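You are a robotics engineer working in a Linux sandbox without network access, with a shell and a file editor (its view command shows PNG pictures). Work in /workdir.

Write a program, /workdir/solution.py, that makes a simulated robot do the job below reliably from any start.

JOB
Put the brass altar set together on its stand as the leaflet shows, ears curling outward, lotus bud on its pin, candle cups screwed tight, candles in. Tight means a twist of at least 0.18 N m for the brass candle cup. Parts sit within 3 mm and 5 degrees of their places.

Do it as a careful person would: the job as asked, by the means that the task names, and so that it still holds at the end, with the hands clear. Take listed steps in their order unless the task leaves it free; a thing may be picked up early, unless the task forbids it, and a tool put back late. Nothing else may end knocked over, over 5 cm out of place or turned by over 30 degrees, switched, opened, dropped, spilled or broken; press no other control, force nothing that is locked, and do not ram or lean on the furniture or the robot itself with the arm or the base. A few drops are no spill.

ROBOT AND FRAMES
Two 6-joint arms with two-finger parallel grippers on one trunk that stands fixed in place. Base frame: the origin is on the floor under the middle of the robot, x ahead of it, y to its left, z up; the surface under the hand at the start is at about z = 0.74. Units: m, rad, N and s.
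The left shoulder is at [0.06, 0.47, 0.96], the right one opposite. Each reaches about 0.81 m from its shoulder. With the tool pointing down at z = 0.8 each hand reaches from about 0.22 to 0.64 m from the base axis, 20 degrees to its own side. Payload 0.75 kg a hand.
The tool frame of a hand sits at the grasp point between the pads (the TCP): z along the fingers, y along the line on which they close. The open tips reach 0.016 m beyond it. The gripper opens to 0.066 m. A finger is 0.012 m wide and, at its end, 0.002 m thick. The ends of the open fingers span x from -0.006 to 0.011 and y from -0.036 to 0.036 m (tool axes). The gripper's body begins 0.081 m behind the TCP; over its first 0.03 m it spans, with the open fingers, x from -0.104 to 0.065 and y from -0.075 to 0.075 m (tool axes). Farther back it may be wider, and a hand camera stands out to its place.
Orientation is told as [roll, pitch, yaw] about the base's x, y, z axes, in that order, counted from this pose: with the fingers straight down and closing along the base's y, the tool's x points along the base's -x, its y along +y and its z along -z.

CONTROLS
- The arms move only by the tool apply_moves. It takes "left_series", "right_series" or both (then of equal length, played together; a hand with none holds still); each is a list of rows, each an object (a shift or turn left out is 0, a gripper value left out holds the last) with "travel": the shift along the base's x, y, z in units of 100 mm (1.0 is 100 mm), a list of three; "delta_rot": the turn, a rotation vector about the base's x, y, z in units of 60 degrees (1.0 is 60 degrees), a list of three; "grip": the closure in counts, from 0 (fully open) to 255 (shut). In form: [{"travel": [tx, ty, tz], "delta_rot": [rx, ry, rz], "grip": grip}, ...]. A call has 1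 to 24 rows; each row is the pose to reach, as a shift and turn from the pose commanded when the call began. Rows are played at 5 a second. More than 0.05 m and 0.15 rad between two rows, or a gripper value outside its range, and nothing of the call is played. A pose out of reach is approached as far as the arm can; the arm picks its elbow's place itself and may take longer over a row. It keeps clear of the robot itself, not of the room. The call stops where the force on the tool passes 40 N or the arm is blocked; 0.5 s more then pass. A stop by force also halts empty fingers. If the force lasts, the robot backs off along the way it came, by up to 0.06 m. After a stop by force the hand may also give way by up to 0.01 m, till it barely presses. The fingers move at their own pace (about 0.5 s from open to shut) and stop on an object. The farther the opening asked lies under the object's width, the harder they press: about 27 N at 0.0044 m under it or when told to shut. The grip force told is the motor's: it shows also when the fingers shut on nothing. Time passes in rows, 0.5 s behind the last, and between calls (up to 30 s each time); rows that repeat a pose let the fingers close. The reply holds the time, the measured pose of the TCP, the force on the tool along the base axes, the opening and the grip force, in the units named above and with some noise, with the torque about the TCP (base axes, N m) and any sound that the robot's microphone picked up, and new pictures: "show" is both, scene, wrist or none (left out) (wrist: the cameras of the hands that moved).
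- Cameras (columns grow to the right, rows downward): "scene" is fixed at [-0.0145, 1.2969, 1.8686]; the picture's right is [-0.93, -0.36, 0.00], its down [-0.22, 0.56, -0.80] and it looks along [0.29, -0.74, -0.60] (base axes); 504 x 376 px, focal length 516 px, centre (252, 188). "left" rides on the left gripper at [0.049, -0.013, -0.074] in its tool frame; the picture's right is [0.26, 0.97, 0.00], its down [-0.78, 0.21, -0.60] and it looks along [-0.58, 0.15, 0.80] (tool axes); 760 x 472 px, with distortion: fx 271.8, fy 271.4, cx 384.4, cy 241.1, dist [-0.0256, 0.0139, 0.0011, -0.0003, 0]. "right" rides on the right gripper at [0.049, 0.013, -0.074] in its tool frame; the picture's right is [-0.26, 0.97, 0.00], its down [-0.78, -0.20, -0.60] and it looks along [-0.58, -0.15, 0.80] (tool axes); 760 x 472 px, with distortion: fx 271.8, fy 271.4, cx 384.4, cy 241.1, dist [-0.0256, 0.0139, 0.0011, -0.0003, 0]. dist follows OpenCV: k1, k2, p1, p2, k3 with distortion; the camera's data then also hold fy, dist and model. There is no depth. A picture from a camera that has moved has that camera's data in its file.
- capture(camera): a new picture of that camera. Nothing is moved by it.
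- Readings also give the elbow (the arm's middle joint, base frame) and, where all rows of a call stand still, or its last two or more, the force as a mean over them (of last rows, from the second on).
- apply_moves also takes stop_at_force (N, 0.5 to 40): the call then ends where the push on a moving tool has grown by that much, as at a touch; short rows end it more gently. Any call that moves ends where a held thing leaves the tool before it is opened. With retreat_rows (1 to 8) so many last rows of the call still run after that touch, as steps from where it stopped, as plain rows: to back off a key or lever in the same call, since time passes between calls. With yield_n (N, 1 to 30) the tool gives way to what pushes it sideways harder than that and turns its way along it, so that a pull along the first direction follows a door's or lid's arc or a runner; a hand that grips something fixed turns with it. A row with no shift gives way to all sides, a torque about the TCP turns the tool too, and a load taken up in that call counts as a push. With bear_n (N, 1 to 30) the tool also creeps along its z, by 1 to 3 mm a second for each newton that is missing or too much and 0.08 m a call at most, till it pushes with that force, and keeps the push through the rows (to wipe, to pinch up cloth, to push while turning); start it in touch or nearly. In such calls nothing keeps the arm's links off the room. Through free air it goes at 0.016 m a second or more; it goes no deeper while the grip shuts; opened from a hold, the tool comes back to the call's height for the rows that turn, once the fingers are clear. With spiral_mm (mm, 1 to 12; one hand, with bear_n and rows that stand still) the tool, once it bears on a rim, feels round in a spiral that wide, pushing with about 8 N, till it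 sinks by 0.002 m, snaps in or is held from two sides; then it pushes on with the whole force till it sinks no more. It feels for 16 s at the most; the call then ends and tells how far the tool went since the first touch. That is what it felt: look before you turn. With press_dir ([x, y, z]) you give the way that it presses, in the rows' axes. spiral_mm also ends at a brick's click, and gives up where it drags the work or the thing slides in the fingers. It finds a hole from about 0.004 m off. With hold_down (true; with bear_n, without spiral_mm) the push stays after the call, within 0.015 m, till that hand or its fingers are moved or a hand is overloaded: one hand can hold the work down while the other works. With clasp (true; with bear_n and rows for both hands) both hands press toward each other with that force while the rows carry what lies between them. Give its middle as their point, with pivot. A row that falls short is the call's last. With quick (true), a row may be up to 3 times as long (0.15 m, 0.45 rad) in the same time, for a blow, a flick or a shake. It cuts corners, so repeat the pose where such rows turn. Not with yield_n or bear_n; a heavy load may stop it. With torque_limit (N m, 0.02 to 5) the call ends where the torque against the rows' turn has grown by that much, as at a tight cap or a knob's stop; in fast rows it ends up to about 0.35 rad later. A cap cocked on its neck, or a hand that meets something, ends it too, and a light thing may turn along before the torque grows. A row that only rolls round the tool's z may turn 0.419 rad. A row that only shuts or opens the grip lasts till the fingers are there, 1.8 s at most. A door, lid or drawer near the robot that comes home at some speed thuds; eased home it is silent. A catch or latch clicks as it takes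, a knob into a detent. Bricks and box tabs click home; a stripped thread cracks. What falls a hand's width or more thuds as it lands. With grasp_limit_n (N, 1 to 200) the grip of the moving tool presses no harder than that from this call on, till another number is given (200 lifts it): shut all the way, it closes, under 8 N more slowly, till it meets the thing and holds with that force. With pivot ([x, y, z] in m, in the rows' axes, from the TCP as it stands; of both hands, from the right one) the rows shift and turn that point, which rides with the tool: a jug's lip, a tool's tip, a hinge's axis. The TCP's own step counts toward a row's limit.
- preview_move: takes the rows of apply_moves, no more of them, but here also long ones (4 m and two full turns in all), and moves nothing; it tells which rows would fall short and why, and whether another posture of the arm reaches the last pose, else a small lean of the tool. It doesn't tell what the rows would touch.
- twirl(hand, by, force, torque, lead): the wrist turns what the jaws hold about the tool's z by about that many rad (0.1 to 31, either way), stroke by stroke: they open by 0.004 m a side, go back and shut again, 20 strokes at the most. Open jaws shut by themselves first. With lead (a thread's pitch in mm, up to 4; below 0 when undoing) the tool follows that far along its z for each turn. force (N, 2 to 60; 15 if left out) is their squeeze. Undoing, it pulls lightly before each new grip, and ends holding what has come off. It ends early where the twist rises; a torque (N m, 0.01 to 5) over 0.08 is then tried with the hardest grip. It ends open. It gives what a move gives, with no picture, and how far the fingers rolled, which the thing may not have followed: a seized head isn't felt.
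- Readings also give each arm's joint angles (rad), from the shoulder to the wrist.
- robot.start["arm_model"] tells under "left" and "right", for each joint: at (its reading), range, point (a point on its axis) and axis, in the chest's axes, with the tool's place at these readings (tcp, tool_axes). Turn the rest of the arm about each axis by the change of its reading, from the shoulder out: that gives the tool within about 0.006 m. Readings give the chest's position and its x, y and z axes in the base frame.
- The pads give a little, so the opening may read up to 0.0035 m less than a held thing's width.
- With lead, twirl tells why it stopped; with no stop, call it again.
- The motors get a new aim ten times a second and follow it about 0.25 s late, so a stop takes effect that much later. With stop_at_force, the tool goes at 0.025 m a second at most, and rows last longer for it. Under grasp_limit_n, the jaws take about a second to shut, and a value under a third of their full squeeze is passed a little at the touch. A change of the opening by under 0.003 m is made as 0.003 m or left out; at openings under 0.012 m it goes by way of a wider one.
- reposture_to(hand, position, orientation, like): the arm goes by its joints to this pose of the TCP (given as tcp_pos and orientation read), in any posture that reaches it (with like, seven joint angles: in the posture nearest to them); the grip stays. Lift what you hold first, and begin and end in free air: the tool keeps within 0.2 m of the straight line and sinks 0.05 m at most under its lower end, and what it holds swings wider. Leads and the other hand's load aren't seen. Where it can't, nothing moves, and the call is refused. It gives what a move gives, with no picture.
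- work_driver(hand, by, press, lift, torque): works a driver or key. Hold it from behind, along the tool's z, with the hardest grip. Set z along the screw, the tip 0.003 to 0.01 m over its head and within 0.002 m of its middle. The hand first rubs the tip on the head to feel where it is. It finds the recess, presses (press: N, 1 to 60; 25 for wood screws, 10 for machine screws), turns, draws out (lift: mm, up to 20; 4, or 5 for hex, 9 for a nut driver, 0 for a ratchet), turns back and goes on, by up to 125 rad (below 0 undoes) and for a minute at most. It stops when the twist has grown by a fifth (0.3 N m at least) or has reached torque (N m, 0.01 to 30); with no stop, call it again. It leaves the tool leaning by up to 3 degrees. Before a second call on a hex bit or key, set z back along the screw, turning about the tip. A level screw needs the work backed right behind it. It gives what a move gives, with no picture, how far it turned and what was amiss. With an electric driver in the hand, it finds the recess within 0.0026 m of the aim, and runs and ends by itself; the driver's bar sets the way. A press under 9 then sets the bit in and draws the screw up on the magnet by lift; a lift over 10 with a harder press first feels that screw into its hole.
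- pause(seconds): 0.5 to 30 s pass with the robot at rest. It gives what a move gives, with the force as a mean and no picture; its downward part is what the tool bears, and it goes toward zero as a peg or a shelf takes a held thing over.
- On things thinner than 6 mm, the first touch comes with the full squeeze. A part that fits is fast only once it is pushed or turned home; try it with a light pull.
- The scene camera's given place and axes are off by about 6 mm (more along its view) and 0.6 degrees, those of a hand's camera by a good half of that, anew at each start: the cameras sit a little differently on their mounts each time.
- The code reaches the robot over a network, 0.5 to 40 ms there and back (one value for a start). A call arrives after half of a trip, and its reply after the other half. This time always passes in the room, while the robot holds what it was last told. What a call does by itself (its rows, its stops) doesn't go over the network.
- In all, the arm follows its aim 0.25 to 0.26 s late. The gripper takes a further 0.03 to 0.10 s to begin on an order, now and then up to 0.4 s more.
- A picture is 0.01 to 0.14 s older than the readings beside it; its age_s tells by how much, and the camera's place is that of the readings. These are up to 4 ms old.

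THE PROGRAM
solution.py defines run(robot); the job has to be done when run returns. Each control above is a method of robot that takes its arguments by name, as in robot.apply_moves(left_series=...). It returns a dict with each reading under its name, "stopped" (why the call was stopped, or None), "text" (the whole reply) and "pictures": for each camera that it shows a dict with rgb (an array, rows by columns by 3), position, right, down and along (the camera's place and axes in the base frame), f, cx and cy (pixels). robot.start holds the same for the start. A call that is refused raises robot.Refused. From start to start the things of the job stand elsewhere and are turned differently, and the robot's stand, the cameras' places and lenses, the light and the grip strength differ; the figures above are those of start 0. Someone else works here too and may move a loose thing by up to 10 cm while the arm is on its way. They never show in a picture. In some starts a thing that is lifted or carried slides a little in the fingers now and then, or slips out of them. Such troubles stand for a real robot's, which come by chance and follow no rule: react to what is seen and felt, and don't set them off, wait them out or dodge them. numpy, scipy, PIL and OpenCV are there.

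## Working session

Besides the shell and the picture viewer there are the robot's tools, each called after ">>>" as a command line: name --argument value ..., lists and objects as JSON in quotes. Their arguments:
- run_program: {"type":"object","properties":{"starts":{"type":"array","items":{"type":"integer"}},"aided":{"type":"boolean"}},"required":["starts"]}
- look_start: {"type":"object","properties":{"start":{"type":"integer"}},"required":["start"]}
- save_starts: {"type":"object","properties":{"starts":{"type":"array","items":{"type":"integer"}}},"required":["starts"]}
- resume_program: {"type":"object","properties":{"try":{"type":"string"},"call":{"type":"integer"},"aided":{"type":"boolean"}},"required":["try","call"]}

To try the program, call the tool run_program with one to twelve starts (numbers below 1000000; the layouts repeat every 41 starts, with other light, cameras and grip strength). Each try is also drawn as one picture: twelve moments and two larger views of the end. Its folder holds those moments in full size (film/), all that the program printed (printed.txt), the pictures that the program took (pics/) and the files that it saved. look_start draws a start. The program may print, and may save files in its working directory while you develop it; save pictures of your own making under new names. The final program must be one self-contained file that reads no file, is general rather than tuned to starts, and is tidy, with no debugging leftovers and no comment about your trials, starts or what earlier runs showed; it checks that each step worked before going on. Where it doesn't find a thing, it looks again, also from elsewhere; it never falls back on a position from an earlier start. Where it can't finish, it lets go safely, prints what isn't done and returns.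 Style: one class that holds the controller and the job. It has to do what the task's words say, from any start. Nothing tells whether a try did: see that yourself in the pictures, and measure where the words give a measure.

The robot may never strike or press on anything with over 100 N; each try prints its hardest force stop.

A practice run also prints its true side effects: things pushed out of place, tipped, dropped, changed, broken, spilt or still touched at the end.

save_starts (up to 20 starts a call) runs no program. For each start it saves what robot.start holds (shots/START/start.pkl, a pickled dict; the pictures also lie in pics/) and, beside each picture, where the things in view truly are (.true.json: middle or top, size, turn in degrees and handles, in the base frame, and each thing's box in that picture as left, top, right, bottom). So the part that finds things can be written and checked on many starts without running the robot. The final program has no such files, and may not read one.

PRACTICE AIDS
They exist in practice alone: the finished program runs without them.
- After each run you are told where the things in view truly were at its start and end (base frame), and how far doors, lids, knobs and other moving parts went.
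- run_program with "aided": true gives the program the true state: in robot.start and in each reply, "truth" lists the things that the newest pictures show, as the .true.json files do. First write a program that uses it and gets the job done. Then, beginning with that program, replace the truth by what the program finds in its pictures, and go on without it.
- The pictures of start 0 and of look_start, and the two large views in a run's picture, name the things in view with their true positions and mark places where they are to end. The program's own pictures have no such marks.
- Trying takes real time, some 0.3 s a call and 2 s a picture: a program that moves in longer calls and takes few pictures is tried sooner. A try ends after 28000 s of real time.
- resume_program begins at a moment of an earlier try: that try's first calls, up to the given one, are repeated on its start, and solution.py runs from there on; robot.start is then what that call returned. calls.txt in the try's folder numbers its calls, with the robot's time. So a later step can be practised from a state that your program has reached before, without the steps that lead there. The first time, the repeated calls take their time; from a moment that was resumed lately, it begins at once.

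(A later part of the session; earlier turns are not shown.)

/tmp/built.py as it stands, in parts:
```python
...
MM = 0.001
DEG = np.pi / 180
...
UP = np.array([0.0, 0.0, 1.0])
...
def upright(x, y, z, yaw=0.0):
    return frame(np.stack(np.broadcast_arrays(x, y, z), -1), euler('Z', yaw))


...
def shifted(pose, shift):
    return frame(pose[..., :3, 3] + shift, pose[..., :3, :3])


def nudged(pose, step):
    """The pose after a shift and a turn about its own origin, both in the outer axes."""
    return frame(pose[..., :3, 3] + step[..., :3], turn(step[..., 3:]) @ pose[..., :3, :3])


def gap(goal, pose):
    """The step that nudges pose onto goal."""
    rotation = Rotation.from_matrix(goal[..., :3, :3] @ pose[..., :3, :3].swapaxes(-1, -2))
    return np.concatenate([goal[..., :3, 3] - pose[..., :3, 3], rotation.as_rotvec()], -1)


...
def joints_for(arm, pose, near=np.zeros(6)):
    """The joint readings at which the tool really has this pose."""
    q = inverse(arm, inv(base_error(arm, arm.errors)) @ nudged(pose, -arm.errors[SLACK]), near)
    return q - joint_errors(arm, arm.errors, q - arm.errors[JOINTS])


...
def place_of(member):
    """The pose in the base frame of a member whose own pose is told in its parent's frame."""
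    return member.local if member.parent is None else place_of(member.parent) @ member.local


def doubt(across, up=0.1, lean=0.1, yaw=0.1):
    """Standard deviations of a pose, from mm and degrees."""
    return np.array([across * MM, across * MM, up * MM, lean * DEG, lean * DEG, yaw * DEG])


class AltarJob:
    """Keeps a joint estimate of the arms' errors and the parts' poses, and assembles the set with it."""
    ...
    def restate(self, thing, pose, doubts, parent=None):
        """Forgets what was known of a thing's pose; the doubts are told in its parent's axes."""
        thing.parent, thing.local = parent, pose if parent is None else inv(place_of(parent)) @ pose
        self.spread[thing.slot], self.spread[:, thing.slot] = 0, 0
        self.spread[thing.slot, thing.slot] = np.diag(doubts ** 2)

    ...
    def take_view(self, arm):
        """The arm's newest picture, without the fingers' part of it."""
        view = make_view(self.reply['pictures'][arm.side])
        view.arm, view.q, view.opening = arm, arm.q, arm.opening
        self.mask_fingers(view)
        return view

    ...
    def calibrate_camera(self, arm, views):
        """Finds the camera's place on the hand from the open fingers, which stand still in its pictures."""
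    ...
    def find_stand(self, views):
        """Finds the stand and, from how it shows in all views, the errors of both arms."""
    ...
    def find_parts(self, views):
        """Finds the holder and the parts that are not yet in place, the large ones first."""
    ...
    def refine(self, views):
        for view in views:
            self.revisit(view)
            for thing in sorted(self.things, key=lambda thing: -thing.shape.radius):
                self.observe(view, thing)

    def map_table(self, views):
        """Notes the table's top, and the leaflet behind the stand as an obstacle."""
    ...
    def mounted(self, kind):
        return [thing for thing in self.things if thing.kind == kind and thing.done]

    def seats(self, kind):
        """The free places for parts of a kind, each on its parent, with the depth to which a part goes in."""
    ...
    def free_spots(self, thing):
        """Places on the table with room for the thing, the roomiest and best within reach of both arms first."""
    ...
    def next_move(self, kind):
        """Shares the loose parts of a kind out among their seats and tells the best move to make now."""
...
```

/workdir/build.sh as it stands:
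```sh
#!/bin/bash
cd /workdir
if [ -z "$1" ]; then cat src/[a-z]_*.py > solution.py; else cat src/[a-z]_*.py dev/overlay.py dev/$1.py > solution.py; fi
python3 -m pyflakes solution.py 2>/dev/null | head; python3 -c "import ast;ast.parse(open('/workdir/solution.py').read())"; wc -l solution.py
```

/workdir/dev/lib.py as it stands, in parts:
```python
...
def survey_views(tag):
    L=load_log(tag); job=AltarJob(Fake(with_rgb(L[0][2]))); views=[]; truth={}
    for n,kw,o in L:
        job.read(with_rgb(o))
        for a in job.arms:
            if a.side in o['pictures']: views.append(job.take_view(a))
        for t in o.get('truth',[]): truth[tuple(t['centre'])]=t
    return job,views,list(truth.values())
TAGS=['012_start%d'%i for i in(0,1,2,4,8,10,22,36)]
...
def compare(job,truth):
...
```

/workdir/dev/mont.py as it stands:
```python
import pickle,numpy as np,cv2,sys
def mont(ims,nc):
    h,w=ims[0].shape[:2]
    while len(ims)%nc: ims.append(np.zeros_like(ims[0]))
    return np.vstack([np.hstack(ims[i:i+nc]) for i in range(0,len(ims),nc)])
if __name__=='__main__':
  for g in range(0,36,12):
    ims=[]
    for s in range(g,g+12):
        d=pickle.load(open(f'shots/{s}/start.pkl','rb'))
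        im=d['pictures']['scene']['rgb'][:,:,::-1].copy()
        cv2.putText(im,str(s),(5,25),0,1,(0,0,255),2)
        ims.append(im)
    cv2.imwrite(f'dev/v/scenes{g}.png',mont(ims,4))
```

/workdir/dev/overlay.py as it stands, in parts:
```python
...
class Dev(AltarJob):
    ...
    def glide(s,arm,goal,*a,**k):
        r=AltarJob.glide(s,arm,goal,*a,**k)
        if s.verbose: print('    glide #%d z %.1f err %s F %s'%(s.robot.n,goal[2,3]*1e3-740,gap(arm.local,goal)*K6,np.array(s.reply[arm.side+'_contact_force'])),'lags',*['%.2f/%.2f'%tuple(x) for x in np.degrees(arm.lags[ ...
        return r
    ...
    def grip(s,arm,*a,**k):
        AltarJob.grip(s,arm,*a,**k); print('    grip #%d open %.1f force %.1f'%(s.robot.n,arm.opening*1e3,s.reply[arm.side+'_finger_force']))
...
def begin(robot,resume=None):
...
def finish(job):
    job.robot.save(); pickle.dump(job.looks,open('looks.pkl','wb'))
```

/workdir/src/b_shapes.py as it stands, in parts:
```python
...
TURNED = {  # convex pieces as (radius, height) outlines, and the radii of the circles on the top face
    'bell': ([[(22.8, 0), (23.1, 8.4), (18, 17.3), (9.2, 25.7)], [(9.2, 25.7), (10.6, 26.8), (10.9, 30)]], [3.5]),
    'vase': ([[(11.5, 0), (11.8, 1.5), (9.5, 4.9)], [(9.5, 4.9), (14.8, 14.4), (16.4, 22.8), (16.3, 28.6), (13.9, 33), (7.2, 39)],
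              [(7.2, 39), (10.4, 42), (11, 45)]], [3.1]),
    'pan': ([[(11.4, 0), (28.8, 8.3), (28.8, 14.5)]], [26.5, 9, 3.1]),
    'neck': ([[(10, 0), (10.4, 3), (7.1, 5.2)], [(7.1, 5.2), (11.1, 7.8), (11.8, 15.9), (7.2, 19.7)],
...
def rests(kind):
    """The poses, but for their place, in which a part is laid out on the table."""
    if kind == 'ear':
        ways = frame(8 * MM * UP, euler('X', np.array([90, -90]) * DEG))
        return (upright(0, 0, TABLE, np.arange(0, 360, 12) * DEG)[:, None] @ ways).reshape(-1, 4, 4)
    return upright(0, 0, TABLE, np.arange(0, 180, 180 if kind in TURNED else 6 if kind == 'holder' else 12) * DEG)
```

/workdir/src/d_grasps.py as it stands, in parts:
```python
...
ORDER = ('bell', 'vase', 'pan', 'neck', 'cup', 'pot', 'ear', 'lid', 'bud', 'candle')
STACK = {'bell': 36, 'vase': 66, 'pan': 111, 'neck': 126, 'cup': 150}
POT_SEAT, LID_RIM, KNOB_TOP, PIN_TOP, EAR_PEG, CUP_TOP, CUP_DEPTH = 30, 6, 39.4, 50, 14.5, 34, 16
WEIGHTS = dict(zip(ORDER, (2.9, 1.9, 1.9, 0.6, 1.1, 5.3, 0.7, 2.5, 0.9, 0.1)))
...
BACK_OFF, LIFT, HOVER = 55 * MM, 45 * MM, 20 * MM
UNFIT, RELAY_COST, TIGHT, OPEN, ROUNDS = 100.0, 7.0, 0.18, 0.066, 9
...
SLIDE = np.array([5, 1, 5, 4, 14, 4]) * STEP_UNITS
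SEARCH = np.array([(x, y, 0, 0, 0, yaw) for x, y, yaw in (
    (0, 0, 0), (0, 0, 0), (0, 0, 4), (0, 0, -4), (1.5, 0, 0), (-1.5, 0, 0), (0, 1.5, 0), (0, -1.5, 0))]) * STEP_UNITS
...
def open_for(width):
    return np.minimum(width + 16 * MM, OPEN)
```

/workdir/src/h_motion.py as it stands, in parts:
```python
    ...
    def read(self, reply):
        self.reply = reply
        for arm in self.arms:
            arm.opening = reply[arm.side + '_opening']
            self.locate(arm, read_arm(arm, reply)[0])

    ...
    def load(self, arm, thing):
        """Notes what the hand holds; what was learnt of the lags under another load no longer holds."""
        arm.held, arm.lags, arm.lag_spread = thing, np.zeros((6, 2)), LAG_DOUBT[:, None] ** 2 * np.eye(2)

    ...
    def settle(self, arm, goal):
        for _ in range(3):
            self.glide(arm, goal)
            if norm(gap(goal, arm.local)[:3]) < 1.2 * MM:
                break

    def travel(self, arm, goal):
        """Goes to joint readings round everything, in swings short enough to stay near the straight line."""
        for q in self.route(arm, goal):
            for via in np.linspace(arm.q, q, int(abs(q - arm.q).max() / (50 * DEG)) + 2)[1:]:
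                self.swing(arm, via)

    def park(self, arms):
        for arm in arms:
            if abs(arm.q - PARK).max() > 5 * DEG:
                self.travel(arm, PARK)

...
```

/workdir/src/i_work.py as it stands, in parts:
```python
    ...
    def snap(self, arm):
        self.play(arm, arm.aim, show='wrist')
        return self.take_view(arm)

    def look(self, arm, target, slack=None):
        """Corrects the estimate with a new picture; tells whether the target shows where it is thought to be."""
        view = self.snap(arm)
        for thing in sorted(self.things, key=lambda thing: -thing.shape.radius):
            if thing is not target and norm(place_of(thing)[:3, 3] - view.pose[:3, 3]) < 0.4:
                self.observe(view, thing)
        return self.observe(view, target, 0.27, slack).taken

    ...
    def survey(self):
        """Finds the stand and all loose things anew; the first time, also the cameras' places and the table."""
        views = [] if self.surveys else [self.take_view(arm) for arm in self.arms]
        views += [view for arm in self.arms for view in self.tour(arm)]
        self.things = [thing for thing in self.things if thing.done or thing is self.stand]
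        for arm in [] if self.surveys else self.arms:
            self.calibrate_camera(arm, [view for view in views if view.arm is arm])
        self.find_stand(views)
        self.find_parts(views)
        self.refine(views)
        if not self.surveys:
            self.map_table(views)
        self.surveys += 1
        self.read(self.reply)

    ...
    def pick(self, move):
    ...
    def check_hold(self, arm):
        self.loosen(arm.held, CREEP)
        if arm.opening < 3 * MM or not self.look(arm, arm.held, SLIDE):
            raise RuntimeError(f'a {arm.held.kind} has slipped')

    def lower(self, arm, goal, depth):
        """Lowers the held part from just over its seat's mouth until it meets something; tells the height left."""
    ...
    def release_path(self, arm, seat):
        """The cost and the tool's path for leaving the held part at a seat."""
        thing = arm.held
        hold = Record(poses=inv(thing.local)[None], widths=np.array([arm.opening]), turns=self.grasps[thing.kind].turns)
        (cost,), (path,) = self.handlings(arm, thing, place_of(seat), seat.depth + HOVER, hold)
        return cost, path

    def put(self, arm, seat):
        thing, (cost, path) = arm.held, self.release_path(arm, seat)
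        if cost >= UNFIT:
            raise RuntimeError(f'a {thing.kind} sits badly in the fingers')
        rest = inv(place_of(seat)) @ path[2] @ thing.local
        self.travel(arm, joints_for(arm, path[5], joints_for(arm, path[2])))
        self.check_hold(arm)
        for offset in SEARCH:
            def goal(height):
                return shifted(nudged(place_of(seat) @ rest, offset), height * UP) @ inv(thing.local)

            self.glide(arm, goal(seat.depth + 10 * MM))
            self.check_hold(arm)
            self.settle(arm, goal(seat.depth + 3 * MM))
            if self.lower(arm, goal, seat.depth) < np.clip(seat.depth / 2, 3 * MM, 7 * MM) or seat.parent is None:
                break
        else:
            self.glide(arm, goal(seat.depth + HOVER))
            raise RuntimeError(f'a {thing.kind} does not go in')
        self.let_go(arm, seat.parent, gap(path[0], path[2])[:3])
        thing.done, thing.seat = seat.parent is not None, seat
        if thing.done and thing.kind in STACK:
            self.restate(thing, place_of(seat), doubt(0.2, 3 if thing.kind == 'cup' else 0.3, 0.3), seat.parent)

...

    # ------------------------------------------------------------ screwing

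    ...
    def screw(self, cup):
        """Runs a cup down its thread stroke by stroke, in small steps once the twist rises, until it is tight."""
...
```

View /workdir/runs/026_start1/film.png

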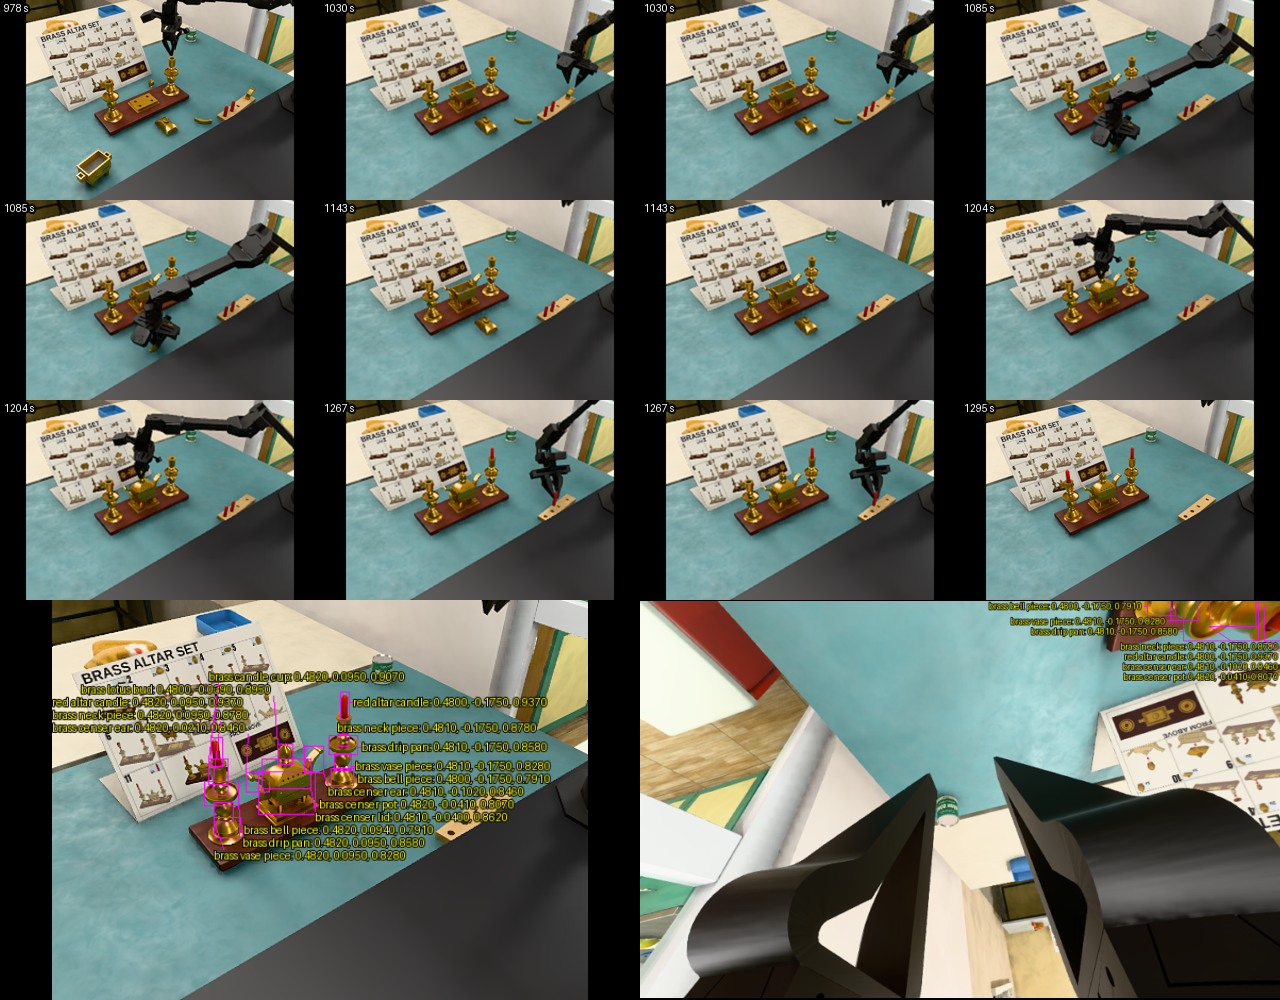

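```bash
cd /workdir/dev && python3 - <<'E'
import pickle,json,glob
for t in pickle.load(open('../runs/026_start1/log.pkl','rb'))[-8][2].get('truth',[])[:30]:
    if any(k in t['name'] for k in('stand','holder','ear','cup','lid')) or 'brass' not in t['name']: print({k:v for k,v in t.items() if k!='boxes'})
E
ls ../runs/026_start1; tail -3 ../runs/026_start1/calls.txt; ls ../runs/026_start1/film | tail -5
```

```text
{'name': 'red altar candle', 'centre': [0.48, -0.175, 0.937], 'size': [0.013, 0.013, 0.063], 'yaw': -172.0, 'tilt': 0, 'foot_top_z': [0.906, 0.969]}
{'name': 'brass censer ear', 'centre': [0.482, 0.021, 0.846], 'size': [0.036, 0.016, 0.059], 'yaw': 90.0, 'tilt': 3, 'foot_top_z': [0.816, 0.876]}
{'name': 'red altar candle', 'centre': [0.483, 0.097, 0.938], 'size': [0.013, 0.013, 0.063], 'yaw': 178.0, 'tilt': 5, 'foot_top_z': [0.906, 0.97]}
{'name': 'brass censer ear', 'centre': [0.481, -0.102, 0.846], 'size': [0.036, 0.016, 0.059], 'yaw': -90.0, 'tilt': 3, 'foot_top_z': [0.816, 0.876]}
{'name': 'brass censer lid', 'centre': [0.481, -0.04, 0.862], 'size': [0.08, 0.054, 0.05], 'yaw': -90.0, 'tilt': 0, 'foot_top_z': [0.837, 0.887]}
{'name': 'brass candle cup', 'centre': [0.482, 0.095, 0.907], 'size': [0.029, 0.029, 0.034], 'yaw': -155.0, 'tilt': 0, 'foot_top_z': [0.89, 0.924]}
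calls.txt
ck
film
film.png
log.pkl
looks.pkl
pics
printed.txt
solution.py
1124 1292.5 s apply_moves
1125 1294.0 s reposture_to
1126 1295.2 s reposture_to
07_1204s.png
08_1204s.png
09_1267s.png
10_1267s.png
11_1295s.png
```

```bash
cd /workdir && python3 - <<'E'
def sub(f,a,b,n=1):
    p='src/'+f; s=open(p).read(); assert s.count(a)>=1,(f,a); open(p,'w').write(s.replace(a,b) if n==0 else s.replace(a,b,n))
def between(f,a,b,new):
    p='src/'+f; s=open(p).read(); i=s.index(a); j=s.index(b,i) if b else len(s); open(p,'w').write(s[:i]+new+s[j:])
sub('d_grasps.py',"= 30, 6, 39.4, 50, 14.5, 34, 16","= 30, 7, 39.4, 50, 14.5, 34, 18")
between('i_work.py',"    def put(self","    # ------------------------------------------------------------ screwing",'''    def insert(self, arm, seat, rest):
        """Brings the held part to its seat, feeling round a little if it lands beside it; tells whether it went in."""
        for offset in SEARCH:
            def goal(height):
                return shifted(nudged(place_of(seat) @ rest, offset), height * UP) @ inv(arm.held.local)

            self.glide(arm, goal(seat.depth + 10 * MM))
            self.check_hold(arm)
            self.settle(arm, goal(seat.depth + 3 * MM))
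            self.lower(arm, goal, seat.depth)
            self.look(arm, arm.held, SLIDE)
            if gap(place_of(arm.held), place_of(seat))[2] < np.clip(seat.depth / 2, 3.5 * MM, 7 * MM):
                return True
        self.glide(arm, goal(seat.depth + HOVER))
        return False

    def put(self, arm, seat):
        thing, (cost, path) = arm.held, self.release_path(arm, seat)
        if cost >= UNFIT:
            raise RuntimeError(f'a {thing.kind} sits badly in the fingers')
        rest = inv(place_of(seat)) @ path[2] @ thing.local
        self.travel(arm, joints_for(arm, path[5], joints_for(arm, path[2])))
        self.check_hold(arm)
        if not self.insert(arm, seat, rest):
            raise RuntimeError(f'a {thing.kind} does not go in')
        self.let_go(arm, seat.parent, gap(path[0], path[2])[:3])
        if not self.look(arm, thing, doubt(5, 5, 8, 8)):
            raise RuntimeError(f'a {thing.kind} is not where it was left')
        if seat.parent is not None:
            self.confirm(thing, seat)

    def confirm(self, thing, seat):
        """Counts a part as in place if it sits close to its seat; any other is taken up again."""
        pose, wanted = place_of(thing), place_of(seat)
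        thing.done, thing.seat = norm(gap(pose, wanted)[:3]) < 4.5 * MM and pose[2, 2] > np.cos(7 * DEG), seat
        if thing.done and thing.kind in STACK:
            self.restate(thing, wanted, doubt(0.2, 3 if thing.kind == 'cup' else 0.3, 0.3), seat.parent)

    def let_go(self, arm, parent, away):
        thing = arm.held
        self.load(arm, None)
        self.glide(arm, arm.local, free=False)
        self.restate(thing, place_of(thing), doubt(1.5, 2, 3, 0.1 if thing.kind in TURNED else 3), parent)
        self.grip(arm, open_for(arm.opening))
        start = arm.local
        for share in (0.45, 1):
            self.glide(arm, shifted(start, share * away))

    def set_aside(self, arm):
        """Sets whatever the hand still holds down on a free spot of the table."""
        thing = arm.held
        if arm.opening < 3 * MM:
            return self.load(arm, None)
        rest = max(rests(thing.kind), key=lambda rest: rest[2, :3] @ place_of(thing)[2, :3])
        yaws = np.arange(0, 360 // len(self.grasps[thing.kind].turns), 45) * DEG
        halts = [Record(parent=None, local=upright(*spot, yaw) @ rest, depth=0.015)
                 for spot in self.free_spots(thing)[:12] for yaw in yaws]
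        _, path = min((self.release_path(arm, halt) for halt in halts), key=lambda way: way[0])
        self.travel(arm, joints_for(arm, path[5], joints_for(arm, path[2])))
        self.lower(arm, lambda height: shifted(path[2], height * UP), 0.025)
        self.let_go(arm, None, gap(path[0], path[2])[:3])

''')
E
cat > src/j_job.py <<'E'

    # ------------------------------------------------------------ the whole job

    def step(self):
        """Takes the leaflet's next step; tells whether there was one."""
        for kind in ORDER:
            for cup in self.mounted(kind):
                if kind == 'cup' and cup.twist < TIGHT:
                    self.screw(cup)
                    return True
            if self.seats(kind):
                move = self.next_move(kind)
                self.pick(move)
                self.put(move.arm, move.seat)
                return True
        return False

    def clear_hands(self):
        for arm in self.arms:
            if arm.held:
                self.set_aside(arm)
            if self.reply[arm.side + '_finger_force'] > 3:
                self.grip(arm, open_for(arm.opening))
        self.park(self.arms)

    def assemble(self):
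        """Works through the leaflet; after any trouble it frees the hands, looks at the table anew and goes on."""
        for attempt in range(ROUNDS + 1):
            try:
                self.clear_hands()
                if attempt == ROUNDS:
                    break
                self.survey()
                if any(not self.step() for _ in range(STEPS)):
                    self.clear_hands()
                    break
            except (RuntimeError, self.robot.Refused) as trouble:
                print('Trouble:', trouble)
        missing = [kind for kind in ORDER if len(self.mounted(kind)) < (1 if kind in ('pot', 'lid', 'bud') else 2)]
        loose = ['a cup is not tight' for cup in self.mounted('cup') if cup.twist < TIGHT]
        undone = [f'a {kind} is not in its place' for kind in missing] + loose
        print('Not done: ' + ', '.join(undone) + '.' if undone else 'The altar set stands complete.')


def run(robot):
    AltarJob(robot).assemble()
E
sed -i 's/^UNFIT, RELAY_COST, TIGHT, OPEN, ROUNDS = .*/UNFIT, RELAY_COST, TIGHT, OPEN, ROUNDS, STEPS = 100.0, 7.0, 0.18, 0.066, 9, 36/' src/d_grasps.py
cat >> dev/overlay.py <<'E'
WANT=dict(bell=(135,791),vase=(135,828),pan=(135,858),neck=(135,878),cup=(135,907),candle=(135,937.5),pot=(0,807),ear=(61.5,846),lid=(0,862),bud=(0,895))
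def verdict(job):
    T={}
    for cam in('scene','left','right'):
        for t in job.robot.capture(camera=cam).get('truth',[]): T[tuple(t['centre'])]=t
    T=list(T.values()); kind=lambda t:next((k for k in ORDER if k in t['name']),None)
    B=[np.array(t['centre'])*1e3 for t in T if kind(t)=='bell']
    if len(B)<2: return print('VERDICT no truth',len(T))
    c=(B[0]+B[1])/2; u=(B[0]-B[1])/norm(B[0]-B[1]); out=[]; n=0; worst=(0,0)
    for t in T:
        k=kind(t)
        if k is None or 'holder' in t['name'] or 'block' in t['name']: continue
        p=np.array(t['centre'])*1e3; a=(p-c)@u; e=norm(c+u*np.sign(a)*WANT[k][0]+UP*(WANT[k][1]-c[2])-p); n+=1
        dy=abs((t['yaw']-np.degrees(np.arctan2(u[1],u[0]))+90)%180-90) if k in('pot','ear','lid') else 0
        if e>2.6 or t['tilt']>4 or dy>4: out.append('%s off %.1f tilt %d yaw %.0f'%(k,e,t['tilt'],dy))
        else: worst=(max(worst[0],e),max(worst[1],t['tilt'],dy))
    print('VERDICT %d seen, worst %.1f mm %.0f deg, twists %s'%(n,*worst,['%.2f'%t.twist for t in job.mounted('cup')]),'BAD '+'; '.join(out) if out else 'OK')
E
cat > dev/e13.py <<'E'
def run(robot):
    job=begin(robot)
    try: job.assemble()
    except Exception: traceback.print_exc(file=__import__('sys').stdout)
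    print('\n'*1800,end=''); verdict(job); finish(job)
E
./build.sh e13; cat dev/t18.py | head -30
```

```text
1586 solution.py
from lib import *
ims=[]
for tag in TAGS[int(sys.argv[1])::2]:
    job,views,truth=survey_views(tag); t=time.time()
    for a in job.arms: job.calibrate_camera(a,[v for v in views if v.arm is a])
    job.find_stand(views); T=job.stand.local; print(tag,T[:3,3]*1e3,np.degrees(np.arctan2(T[1,0],T[0,0])),time.time()-t)
    for v in views:
        job.revisit(v); job.observe(v,job.stand); v.unexplained=v.free*(1-cv2.dilate(silhouette(v,job.stand.shape.solids,T),np.ones((5,5))))
    pickle.dump((job,views,truth),open(f'/tmp/{tag}.pkl','wb'))
```

```bash
cd /workdir/dev && cat > t48.py <<'E'
from lib import *
class J(AltarJob):
    def pick_out(s,views,kinds,found):
        r=AltarJob.pick_out(s,views,kinds,found); s.sc+=['%s%.2f'%(e.kind[:3],e.score) for e in r if e and e.score<.6]; return r
import lib; lib.AltarJob_=AltarJob
for tag in TAGS[int(sys.argv[1])::2]:
    job,views,truth=survey_views(tag); t=time.time(); job.__class__=J; job.sc=[]
    for a in job.arms: job.calibrate_camera(a,[v for v in views if v.arm is a])
    job.find_stand(views); job.find_parts(views); job.refine(views); job.map_table(views); job.surveys=1
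    print(tag,len(job.things),'%.0fs'%(time.time()-t),*job.sc); compare(job,truth); job.read(job.reply)
    job.__class__=AltarJob; pickle.dump((job,views,truth),open(f'/tmp/{tag}b.pkl','wb'))
E
export OMP_NUM_THREADS=1; python3 t48.py 0 > /tmp/o0 2>&1 & python3 t48.py 1 > /tmp/o1 2>&1; wait; cat /tmp/o0 /tmp/o1 | cut -c1-230
```

```text
012_start0 19 15s cup0.57
   shift [1.77 1.65] turn -0.63 scale 1.0018 be0.4 va0.4 pa0.5 ne0.4 ca0.3 ea0.6 be0.8 va0.2 pa0.2 ne0.6 ca0.0 ea0.6 po0.2 li0.3 bu0.2 cu0.6 cu0.3
012_start2 19 14s
   shift [-4.52 -3.1 ] turn 0.94 scale 1.0012 be0.4 va0.8 pa0.0 ne0.6 ca0.6 ea0.5 be0.9 va0.2 pa0.2 ne0.3 ca0.7 ea0.7 po0.2 li0.6 bu0.3 cu0.7
012_start8 19 14s
   shift [2.54 1.  ] turn -0.01 scale 0.9991 be0.8 va0.2 pa0.5 ne0.7 ca0.1 ea0.3 be0.3 va0.4 pa0.2 ne0.2 ca0.2 ea0.4 po0.3 li0.4 bu0.6 cu0.6 cu0.4
012_start22 19 14s ear0.59
   shift [-0.23 -6.18] turn 0.70 scale 1.0001 be0.5 va0.2 pa0.2 ne0.1 ca0.5 ea0.3 be0.5 va0.3 pa0.6 ne0.1 ca0.4 ea0.7 po0.6 li0.2 bu0.5 cu0.5 cu0.4
012_start1 19 15s
   shift [-5.16 -5.49] turn 0.79 scale 0.9999 be0.8 va0.7 pa0.2 ne0.4 ca0.6 ea0.6 be1.2 va0.3 pa0.3 ne0.8 ca0.2 ea0.4 po0.3 li0.8 bu0.3 cu0.5
012_start4 19 14s
   shift [ 5.84 -4.27] turn 0.81 scale 1.0001 be0.7 va0.2 pa0.2 ne0.5 ca0.4 ea0.1 be0.4 va0.1 pa0.6 ne0.4 ca0.1 po0.2 li0.3 bu0.6 cu0.3 cu0.1 ea0.4
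012_start10 19 14s
   shift [ 4.63 -1.68] turn -0.01 scale 0.9998 be0.6 va0.5 pa0.4 ne0.2 ca0.3 ea0.4 be0.9 va0.2 pa0.3 ne0.2 ca0.4 ea0.3 po0.2 li0.6 bu0.6 cu0.7 cu0.4
012_start36 19 15s
   shift [ 1.45 -1.49] turn 0.23 scale 1.0008 be0.5 va0.4 pa1.1 ne0.3 ca0.2 ea0.5 be0.5 va0.5 pa0.7 ne0.2 ca0.7 ea0.8 po0.5 li0.8 bu0.6 cu0.4 cu0.3
```

>>> run_program --starts '[0,2,4,8,10,22]' --aided true

```text
start 0: the program ran to its end; ended at 5 s after 7 calls; force stops 0; side effects: none; picture: runs/027_start0/film.png
truly, at the start (base frame, m): brass bell piece middle [0.353, 0.228, 0.755], turned -74.0 degrees; brass vase piece middle [0.646, -0.092, 0.763], turned -54.0 degrees; brass drip pan middle [0.6, 0.219, 0.747], turned 90.0 degrees; brass neck piece middle [0.459, 0.185, 0.752], turned -142.0 degrees; red altar candle middle [0.401, -0.297, 0.775], turned -97.0 degrees; brass censer ear middle [0.498, -0.296, 0.748], turned -154.0 degrees; brass bell piece middle [0.587, -0.522, 0.755], turned 46.0 degrees; brass vase piece middle [0.348, 0.143, 0.763], turned 39.0 degrees; brass drip pan middle [0.556, -0.422, 0.747], turned 161.0 degrees; brass neck piece middle [0.628, -0.273, 0.752], turned 147.0 degrees; red altar candle middle [0.396, -0.341, 0.775], turned -97.0 degrees; brass censer ear middle [0.382, -0.46, 0.774], turned -97.0 degrees; brass censer pot middle [0.374, 0.052, 0.777], turned -167.0 degrees; brass censer lid middle [0.359, -0.05, 0.765], turned -147.0 degrees; brass lotus bud middle [0.402, -0.176, 0.758], turned 36.0 degrees; brass candle cup middle [0.401, 0.386, 0.757], turned 57.0 degrees
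truly, at the end (base frame, m): brass bell piece middle [0.353, 0.228, 0.755], turned -74.0 degrees; brass vase piece middle [0.646, -0.092, 0.763], turned -54.0 degrees; brass drip pan middle [0.6, 0.219, 0.747], turned 90.0 degrees; brass neck piece middle [0.459, 0.185, 0.752], turned -142.0 degrees; brass censer ear middle [0.498, -0.296, 0.748], turned -154.0 degrees; brass bell piece middle [0.587, -0.522, 0.755], turned 46.0 degrees; brass vase piece middle [0.348, 0.143, 0.763], turned 39.0 degrees; brass drip pan middle [0.556, -0.422, 0.747], turned 161.0 degrees; brass neck piece middle [0.628, -0.273, 0.752], turned 147.0 degrees; red altar candle middle [0.396, -0.341, 0.775], turned -97.0 degrees; brass censer ear middle [0.382, -0.46, 0.774], turned -97.0 degrees; brass censer pot middle [0.374, 0.052, 0.777], turned -167.0 degrees; brass censer lid middle [0.359, -0.05, 0.765], turned -147.0 degrees; brass lotus bud middle [0.402, -0.176, 0.758], turned 36.0 degrees; brass candle cup middle [0.401, 0.386, 0.757], turned 57.0 degrees; brass candle cup middle [0.512, 0.231, 0.757], turned 174.0 degrees
on.py", line 803, in take_view
    view = make_view(self.reply['pictures'][arm.side])
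                     ~~~~~~~~~~~~~~~~~~~~~~^^^^^^^^^^
KeyError: 'left'








































































































































































































































































































































































































































































































































































































































































































































































































































































































































































































































































































































































































































































































































































































































































































































































































































































































































































































































































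VERDICT 17 seen, worst 0.0 mm 0 deg, twists [] BAD bell off 260.3 tilt 0 yaw 0; vase off 237.5 tilt 0 yaw 0; pan off 312.3 tilt 0 yaw 0; neck off 240.8 tilt 0 yaw 0; candle off 196.9 tilt 0 yaw 0; ear off 133.6 tilt 90 yaw 81; bell off 260.3 tilt 0 yaw 0; vase off 192.0 tilt 0 yaw 0; pan off 189.1 tilt 0 yaw 0; neck off 172.5 tilt 0 yaw 0; candle off 209.0 tilt 0 yaw 0; ear off 284.9 tilt 3 yaw 24; pot off 223.0 tilt 0 yaw 86; lid off 176.5 tilt 0 yaw 74; bud off 155.7 tilt 0 yaw 0; cup off 432.0 tilt 0 yaw 0; cup off 302.2 tilt 0 yaw 0

start 2: the program ran to its end; ended at 4 s after 6 calls; force stops 0; side effects: none; picture: runs/027_start2/film.png
truly, at the start (base frame, m): brass bell piece middle [0.235, 0.299, 0.755], turned 42.0 degrees; brass vase piece middle [0.544, -0.308, 0.763], turned 171.0 degrees; brass drip pan middle [0.546, 0.276, 0.747], turned -118.0 degrees; brass neck piece middle [0.361, 0.344, 0.752], turned -56.0 degrees; red altar candle middle [0.251, -0.248, 0.775], turned -95.0 degrees; brass censer ear middle [0.478, -0.248, 0.748], turned 104.0 degrees; brass bell piece middle [0.62, -0.383, 0.755], turned -94.0 degrees; brass vase piece middle [0.447, 0.368, 0.763], turned -84.0 degrees; brass drip pan middle [0.386, -0.435, 0.747], turned 130.0 degrees; brass neck piece middle [0.526, -0.188, 0.752], turned -178.0 degrees; red altar candle middle [0.247, -0.292, 0.775], turned -95.0 degrees; brass censer ear middle [0.236, -0.411, 0.774], turned -95.0 degrees; brass censer pot middle [0.274, 0.175, 0.777], turned 135.0 degrees; brass censer lid middle [0.311, 0.021, 0.765], turned 103.0 degrees; brass lotus bud middle [0.324, -0.175, 0.758], turned -79.0 degrees; brass candle cup middle [0.316, 0.414, 0.757],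 turned 41.0 degrees
truly, at the end (base frame, m): brass bell piece middle [0.235, 0.299, 0.755], turned 42.0 degrees; brass vase piece middle [0.544, -0.308, 0.763], turned 171.0 degrees; brass drip pan middle [0.546, 0.276, 0.747], turned -118.0 degrees; brass neck piece middle [0.361, 0.344, 0.752], turned -56.0 degrees; brass censer ear middle [0.478, -0.248, 0.748], turned 104.0 degrees; brass bell piece middle [0.62, -0.383, 0.755], turned -94.0 degrees; brass vase piece middle [0.447, 0.368, 0.763], turned -84.0 degrees; brass drip pan middle [0.386, -0.435, 0.747], turned 130.0 degrees; brass neck piece middle [0.526, -0.188, 0.752], turned -178.0 degrees; brass censer ear middle [0.236, -0.411, 0.774], turned -95.0 degrees; brass censer pot middle [0.274, 0.175, 0.777], turned 135.0 degrees; brass censer lid middle [0.311, 0.021, 0.765], turned 103.0 degrees; brass lotus bud middle [0.324, -0.175, 0.758], turned -79.0 degrees; brass candle cup middle [0.316, 0.414, 0.757], turned 41.0 degrees; brass candle cup middle [0.369, 0.245, 0.757], turned 91.0 degrees; pine holder middle [0.243, -0.33, 0.75], turned -95.0 degrees
on.py", line 803, in take_view
    view = make_view(self.reply['pictures'][arm.side])
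                     ~~~~~~~~~~~~~~~~~~~~~~^^^^^^^^^^
KeyError: 'left'








































































































































































































































































































































































































































































































































































































































































































































































































































































































































































































































































































































































































































































































































































































































































































































































































































































































































































































































































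VERDICT 17 seen, worst 0.0 mm 0 deg, twists [] BAD bell off 259.1 tilt 0 yaw 0; vase off 169.6 tilt 0 yaw 0; pan off 294.4 tilt 0 yaw 0; neck off 296.5 tilt 0 yaw 0; candle off 305.3 tilt 0 yaw 0; ear off 182.4 tilt 90 yaw 15; bell off 259.1 tilt 0 yaw 0; vase off 311.6 tilt 0 yaw 0; pan off 315.9 tilt 0 yaw 0; neck off 133.1 tilt 0 yaw 0; candle off 323.9 tilt 0 yaw 0; ear off 392.2 tilt 3 yaw 34; pot off 267.5 tilt 0 yaw 16; lid off 164.2 tilt 0 yaw 16; bud off 217.2 tilt 0 yaw 0; cup off 372.9 tilt 0 yaw 0; cup off 226.4 tilt 0 yaw 0

start 4: the program ran to its end; ended at 4 s after 6 calls; force stops 0; side effects: none; picture: runs/027_start4/film.png
truly, at the start (base frame, m): brass bell piece middle [0.584, 0.396, 0.755], turned 36.0 degrees; brass vase piece middle [0.683, -0.231, 0.763], turned 120.0 degrees; brass drip pan middle [0.69, 0.439, 0.747], turned 176.0 degrees; brass neck piece middle [0.512, 0.348, 0.752], turned 43.0 degrees; red altar candle middle [0.394, -0.122, 0.775], turned -70.0 degrees; brass censer ear middle [0.38, -0.023, 0.748], turned -112.0 degrees; brass bell piece middle [0.447, -0.39, 0.755], turned -70.0 degrees; brass vase piece middle [0.651, 0.332, 0.763], turned 96.0 degrees; brass drip pan middle [0.664, -0.352, 0.747], turned 48.0 degrees; brass neck piece middle [0.593, -0.136, 0.752], turned -30.0 degrees; red altar candle middle [0.409, -0.163, 0.775], turned -70.0 degrees; brass censer pot middle [0.429, 0.328, 0.777], turned -109.0 degrees; brass censer lid middle [0.371, 0.086, 0.765], turned 71.0 degrees; brass lotus bud middle [0.455, 0.004, 0.758], turned -31.0 degrees; brass candle cup middle [0.332, 0.348, 0.757], turned 152.0 degrees; brass candle cup middle [0.448, 0.165, 0.757], turned -51.0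 degrees
truly, at the end (base frame, m): brass bell piece middle [0.584, 0.396, 0.755], turned 36.0 degrees; brass vase piece middle [0.683, -0.231, 0.763], turned 120.0 degrees; brass drip pan middle [0.69, 0.439, 0.747], turned 176.0 degrees; brass neck piece middle [0.512, 0.348, 0.752], turned 43.0 degrees; red altar candle middle [0.394, -0.122, 0.775], turned -70.0 degrees; brass censer ear middle [0.38, -0.023, 0.748], turned -112.0 degrees; brass bell piece middle [0.447, -0.39, 0.755], turned -70.0 degrees; brass vase piece middle [0.651, 0.332, 0.763], turned 96.0 degrees; brass drip pan middle [0.664, -0.352, 0.747], turned 48.0 degrees; brass neck piece middle [0.593, -0.136, 0.752], turned -30.0 degrees; red altar candle middle [0.409, -0.163, 0.775], turned -70.0 degrees; brass censer ear middle [0.451, -0.275, 0.774], turned -70.0 degrees; brass censer pot middle [0.429, 0.328, 0.777], turned -109.0 degrees; brass censer lid middle [0.371, 0.086, 0.765], turned 71.0 degrees; brass lotus bud middle [0.455, 0.004, 0.758], turned -31.0 degrees; brass candle cup middle [0.332, 0.348, 0.757], turned 152.0 degrees
~~~~~~~~~~^^^^^
  File "solution.py", line 803, in take_view
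    view = make_view(self.reply['pictures'][arm.side])
                     ~~~~~~~~~~~~~~~~~~~~~~^^^^^^^^^^
KeyError: 'left'








































































































































































































































































































































































































































































































































































































































































































































































































































































































































































































































































































































































































































































































































































































































































































































































































































































































































































































































































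VERDICT 16 seen, worst 0.0 mm 0 deg, twists [] BAD bell off 266.4 tilt 0 yaw 0; vase off 225.4 tilt 0 yaw 0; pan off 356.4 tilt 0 yaw 0; neck off 248.1 tilt 0 yaw 0; candle off 190.1 tilt 0 yaw 0; ear off 162.5 tilt 90 yaw 12; bell off 266.4 tilt 0 yaw 0; vase off 235.1 tilt 0 yaw 0; pan off 301.8 tilt 0 yaw 0; neck off 161.4 tilt 0 yaw 0; candle off 185.6 tilt 0 yaw 0; ear off 235.3 tilt 3 yaw 30; pot off 337.6 tilt 0 yaw 9; lid off 192.8 tilt 0 yaw 9; bud off 149.8 tilt 0 yaw 0; cup off 331.9 tilt 0 yaw 0

start 8: the program ran to its end; ended at 4 s after 6 calls; force stops 0; side effects: none; picture: runs/027_start8/film.png
truly, at the start (base frame, m): brass bell piece middle [0.692, 0.314, 0.755], turned 93.0 degrees; brass vase piece middle [0.695, -0.089, 0.763], turned -61.0 degrees; brass drip pan middle [0.511, 0.397, 0.747], turned 90.0 degrees; brass neck piece middle [0.597, 0.31, 0.752], turned -87.0 degrees; red altar candle middle [0.415, -0.168, 0.775], turned -90.0 degrees; brass censer ear middle [0.359, -0.103, 0.748], turned 46.0 degrees; brass bell piece middle [0.347, -0.343, 0.755], turned 29.0 degrees; brass vase piece middle [0.479, 0.327, 0.763], turned 23.0 degrees; brass drip pan middle [0.494, -0.352, 0.747], turned -24.0 degrees; brass neck piece middle [0.47, -0.154, 0.752], turned 17.0 degrees; red altar candle middle [0.415, -0.212, 0.775], turned -90.0 degrees; brass censer ear middle [0.415, -0.331, 0.774], turned -90.0 degrees; brass censer pot middle [0.415, 0.153, 0.777], turned 110.0 degrees; brass censer lid middle [0.448, -0.052, 0.765], turned 62.0 degrees; brass lotus bud middle [0.659, -0.206, 0.758], turned -72.0 degrees; brass candle cup middle [0.671, 0.432, 0.757], turned 164.0 degrees
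truly, at the end (base frame, m): brass bell piece middle [0.692, 0.314, 0.755], turned 93.0 degrees; brass vase piece middle [0.695, -0.089, 0.763], turned -61.0 degrees; brass drip pan middle [0.511, 0.397, 0.747], turned 90.0 degrees; brass neck piece middle [0.597, 0.31, 0.752], turned -87.0 degrees; red altar candle middle [0.415, -0.168, 0.775], turned -90.0 degrees; brass censer ear middle [0.359, -0.103, 0.748], turned 46.0 degrees; brass bell piece middle [0.347, -0.343, 0.755], turned 29.0 degrees; brass vase piece middle [0.479, 0.327, 0.763], turned 23.0 degrees; brass drip pan middle [0.494, -0.352, 0.747], turned -24.0 degrees; brass neck piece middle [0.47, -0.154, 0.752], turned 17.0 degrees; red altar candle middle [0.415, -0.212, 0.775], turned -90.0 degrees; brass censer ear middle [0.415, -0.331, 0.774], turned -90.0 degrees; brass censer pot middle [0.415, 0.153, 0.777], turned 110.0 degrees; brass censer lid middle [0.448, -0.052, 0.765], turned 62.0 degrees; brass lotus bud middle [0.659, -0.206, 0.758], turned -72.0 degrees; brass candle cup middle [0.671, 0.432, 0.757], turned 164.0 degrees
~~~~~~~~~^^^^^
  File "solution.py", line 803, in take_view
    view = make_view(self.reply['pictures'][arm.side])
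                     ~~~~~~~~~~~~~~~~~~~~~~^^^^^^^^^^
KeyError: 'left'








































































































































































































































































































































































































































































































































































































































































































































































































































































































































































































































































































































































































































































































































































































































































































































































































































































































































































































































































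VERDICT 16 seen, worst 0.0 mm 0 deg, twists [] BAD bell off 238.8 tilt 0 yaw 0; vase off 233.6 tilt 0 yaw 0; pan off 320.4 tilt 0 yaw 0; neck off 241.1 tilt 0 yaw 0; candle off 171.2 tilt 0 yaw 0; ear off 167.8 tilt 90 yaw 16; bell off 238.8 tilt 0 yaw 0; vase off 253.3 tilt 0 yaw 0; pan off 247.4 tilt 0 yaw 0; neck off 128.3 tilt 0 yaw 0; candle off 185.0 tilt 0 yaw 0; ear off 282.2 tilt 3 yaw 28; pot off 199.7 tilt 0 yaw 48; lid off 126.2 tilt 0 yaw 0; bud off 273.7 tilt 0 yaw 0; cup off 370.5 tilt 0 yaw 0

start 10: the program ran to its end; ended at 3 s after 5 calls; force stops 0; side effects: none; picture: runs/027_start10/film.png
truly, at the start (base frame, m): brass bell piece middle [0.341, 0.001, 0.755], turned 173.0 degrees; brass vase piece middle [0.556, -0.301, 0.763], turned -124.0 degrees; brass drip pan middle [0.576, 0.274, 0.747], turned -13.0 degrees; brass neck piece middle [0.574, 0.353, 0.752], turned -62.0 degrees; red altar candle middle [0.409, -0.268, 0.775], turned -90.0 degrees; brass censer ear middle [0.313, -0.269, 0.748], turned 95.0 degrees; brass bell piece middle [0.716, -0.402, 0.755], turned 63.0 degrees; brass vase piece middle [0.363, 0.214, 0.763], turned -42.0 degrees; brass drip pan middle [0.551, -0.5, 0.747], turned -177.0 degrees; brass neck piece middle [0.404, -0.111, 0.752], turned 147.0 degrees; red altar candle middle [0.409, -0.312, 0.775], turned -90.0 degrees; brass censer ear middle [0.408, -0.432, 0.774], turned -90.0 degrees; brass censer pot middle [0.464, 0.165, 0.777], turned 86.0 degrees; brass censer lid middle [0.44, -0.04, 0.765], turned 165.0 degrees; brass lotus bud middle [0.684, -0.173, 0.758], turned 76.0 degrees; brass candle cup middle [0.586, 0.428, 0.757], turned 66.0 degrees
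truly, at the end (base frame, m): brass bell piece middle [0.341, 0.001, 0.755], turned 173.0 degrees; brass vase piece middle [0.556, -0.301, 0.763], turned -124.0 degrees; brass drip pan middle [0.576, 0.274, 0.747], turned -13.0 degrees; brass neck piece middle [0.574, 0.353, 0.752], turned -62.0 degrees; red altar candle middle [0.409, -0.268, 0.775], turned -90.0 degrees; brass censer ear middle [0.313, -0.269, 0.748], turned 95.0 degrees; brass bell piece middle [0.716, -0.402, 0.755], turned 63.0 degrees; brass drip pan middle [0.551, -0.5, 0.747], turned -177.0 degrees; brass neck piece middle [0.404, -0.111, 0.752], turned 147.0 degrees; red altar candle middle [0.409, -0.312, 0.775], turned -90.0 degrees; brass censer ear middle [0.408, -0.432, 0.774], turned -90.0 degrees; brass censer lid middle [0.44, -0.04, 0.765], turned 165.0 degrees; brass lotus bud middle [0.684, -0.173, 0.758], turned 76.0 degrees; brass candle cup middle [0.586, 0.428, 0.757], turned 66.0 degrees; brass candle cup middle [0.47, 0.05, 0.757], turned 137.0 degrees; pine holder middle [0.409, -0.35, 0.75], turned -90.0 degrees
ion.py", line 803, in take_view
    view = make_view(self.reply['pictures'][arm.side])
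                     ~~~~~~~~~~~~~~~~~~~~~~^^^^^^^^^^
KeyError: 'left'








































































































































































































































































































































































































































































































































































































































































































































































































































































































































































































































































































































































































































































































































































































































































































































































































































































































































































































































































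VERDICT 17 seen, worst 0.0 mm 0 deg, twists [] BAD bell off 144.8 tilt 0 yaw 0; vase off 91.6 tilt 0 yaw 0; pan off 415.8 tilt 0 yaw 0; neck off 491.4 tilt 0 yaw 0; candle off 234.2 tilt 0 yaw 0; ear off 229.4 tilt 90 yaw 38; bell off 144.8 tilt 0 yaw 0; vase off 330.6 tilt 0 yaw 0; pan off 239.6 tilt 0 yaw 0; neck off 130.5 tilt 0 yaw 0; candle off 267.0 tilt 0 yaw 0; ear off 257.5 tilt 3 yaw 43; pot off 372.4 tilt 0 yaw 47; lid off 207.4 tilt 0 yaw 32; bud off 209.1 tilt 0 yaw 0; cup off 570.4 tilt 0 yaw 0; cup off 215.9 tilt 0 yaw 0

start 22: the program ran to its end; ended at 5 s after 7 calls; force stops 0; side effects: none; picture: runs/027_start22/film.png
truly, at the start (base frame, m): brass bell piece middle [0.577, 0.215, 0.755], turned 90.0 degrees; brass vase piece middle [0.694, -0.085, 0.763], turned -30.0 degrees; brass drip pan middle [0.666, 0.292, 0.747], turned -38.0 degrees; brass neck piece middle [0.382, 0.261, 0.752], turned 77.0 degrees; red altar candle middle [0.4, -0.247, 0.775], turned -93.0 degrees; brass censer ear middle [0.334, -0.177, 0.748], turned 152.0 degrees; brass bell piece middle [0.7, -0.346, 0.755], turned -151.0 degrees; brass vase piece middle [0.459, 0.295, 0.763], turned 142.0 degrees; brass drip pan middle [0.478, -0.449, 0.747], turned -110.0 degrees; brass neck piece middle [0.683, -0.18, 0.752], turned -22.0 degrees; red altar candle middle [0.397, -0.291, 0.775], turned -93.0 degrees; brass censer ear middle [0.391, -0.41, 0.774], turned -93.0 degrees; brass censer pot middle [0.429, 0.099, 0.777], turned -77.0 degrees; brass censer lid middle [0.463, -0.093, 0.765], turned -93.0 degrees; brass lotus bud middle [0.347, 0.075, 0.758], turned -147.0 degrees; brass candle cup middle [0.396, 0.203, 0.757], turned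 -110.0 degrees
truly, at the end (base frame, m): brass bell piece middle [0.577, 0.215, 0.755], turned 90.0 degrees; brass vase piece middle [0.694, -0.085, 0.763], turned -30.0 degrees; brass drip pan middle [0.666, 0.292, 0.747], turned -38.0 degrees; red altar candle middle [0.4, -0.247, 0.775], turned -93.0 degrees; brass censer ear middle [0.334, -0.177, 0.748], turned 152.0 degrees; brass bell piece middle [0.7, -0.346, 0.755], turned -151.0 degrees; brass vase piece middle [0.459, 0.295, 0.763], turned 142.0 degrees; brass drip pan middle [0.478, -0.449, 0.747], turned -110.0 degrees; brass neck piece middle [0.683, -0.18, 0.752], turned -22.0 degrees; red altar candle middle [0.397, -0.291, 0.775], turned -93.0 degrees; brass censer ear middle [0.391, -0.41, 0.774], turned -93.0 degrees; brass censer pot middle [0.429, 0.099, 0.777], turned -77.0 degrees; brass censer lid middle [0.463, -0.093, 0.765], turned -93.0 degrees; brass lotus bud middle [0.347, 0.075, 0.758], turned -147.0 degrees; brass candle cup middle [0.397, -0.008, 0.757], turned 146.0 degrees; pine holder middle [0.395, -0.329, 0.75], turned -93.0 degrees
ion.py", line 803, in take_view
    view = make_view(self.reply['pictures'][arm.side])
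                     ~~~~~~~~~~~~~~~~~~~~~~^^^^^^^^^^
KeyError: 'left'








































































































































































































































































































































































































































































































































































































































































































































































































































































































































































































































































































































































































































































































































































































































































































































































































































































































































































































































































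VERDICT 17 seen, worst 0.0 mm 0 deg, twists [] BAD bell off 156.4 tilt 0 yaw 0; vase off 132.5 tilt 0 yaw 0; pan off 257.7 tilt 0 yaw 0; neck off 324.9 tilt 0 yaw 0; candle off 316.8 tilt 0 yaw 0; ear off 336.4 tilt 90 yaw 50; bell off 156.4 tilt 0 yaw 0; vase off 281.4 tilt 0 yaw 0; pan off 333.9 tilt 0 yaw 0; neck off 128.1 tilt 0 yaw 0; candle off 329.1 tilt 0 yaw 0; ear off 392.5 tilt 3 yaw 15; pot off 268.0 tilt 0 yaw 1; lid off 202.4 tilt 0 yaw 15; bud off 351.4 tilt 0 yaw 0; cup off 294.6 tilt 0 yaw 0; cup off 270.6 tilt 0 yaw 0
```

```bash
cd /workdir && rm -rf runs/027_* && python3 - <<'E'
def sub(f,a,b,n=1):
    p=f if '/' in f else 'src/'+f; s=open(p).read(); assert s.count(a)>=1,(f,a); open(p,'w').write(s.replace(a,b) if n==0 else s.replace(a,b,n))
sub('i_work.py',"views = [] if self.surveys else [self.take_view(arm) for arm in self.arms]","views = [self.snap(arm) for arm in self.arms]")
sub('j_job.py',"""                self.grip(arm, open_for(arm.opening))
        self.park(self.arms)
""","""                self.grip(arm, open_for(arm.opening))
""")
sub('j_job.py',"""                if attempt == ROUNDS:
                    break
                self.survey()
                if any(not self.step() for _ in range(STEPS)):
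                    self.clear_hands()
                    break
""","""                if attempt < ROUNDS:
                    self.survey()
                    for _ in range(STEPS):
                        if not self.step():
                            break
                self.park(self.arms)
                break
""")
sub('dev/overlay.py',"    print('VERDICT %d seen, worst %.1f mm %.0f deg, twists %s'%(n,*worst,['%.2f'%t.twist for t in job.mounted('cup')]),'BAD '+'; '.join(out) if out else 'OK')",
"    print('VERDICT %d seen, worst %.1f mm %.0f deg, twists %s'%(n,*worst,['%.2f'%t.twist for t in job.mounted('cup')]),'BAD(%d) '%len(out)+'; '.join(out[:3]) if out else 'OK')")
E
cat >> dev/overlay.py <<'E'
import builtins
NOTES=[]
def print(*a,**k):
    builtins.print(*a,**k)
    if a and a[0]=='Trouble:': NOTES.append('#%d %s'%(JOB[0].robot.n,a[1]))
JOB=[]
def play_out(job,work):
    JOB.append(job)
    try: work()
    except Exception: traceback.print_exc(file=__import__('sys').stdout); NOTES.append(traceback.format_exc()[-300:])
    print('\n'*1800,end=''); print('; '.join(NOTES)[:600]); verdict(job); finish(job)
E
cat > dev/e13.py <<'E'
def run(robot):
    job=begin(robot); play_out(job,job.assemble)
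E
./build.sh e13
```

```text
1594 solution.py
```

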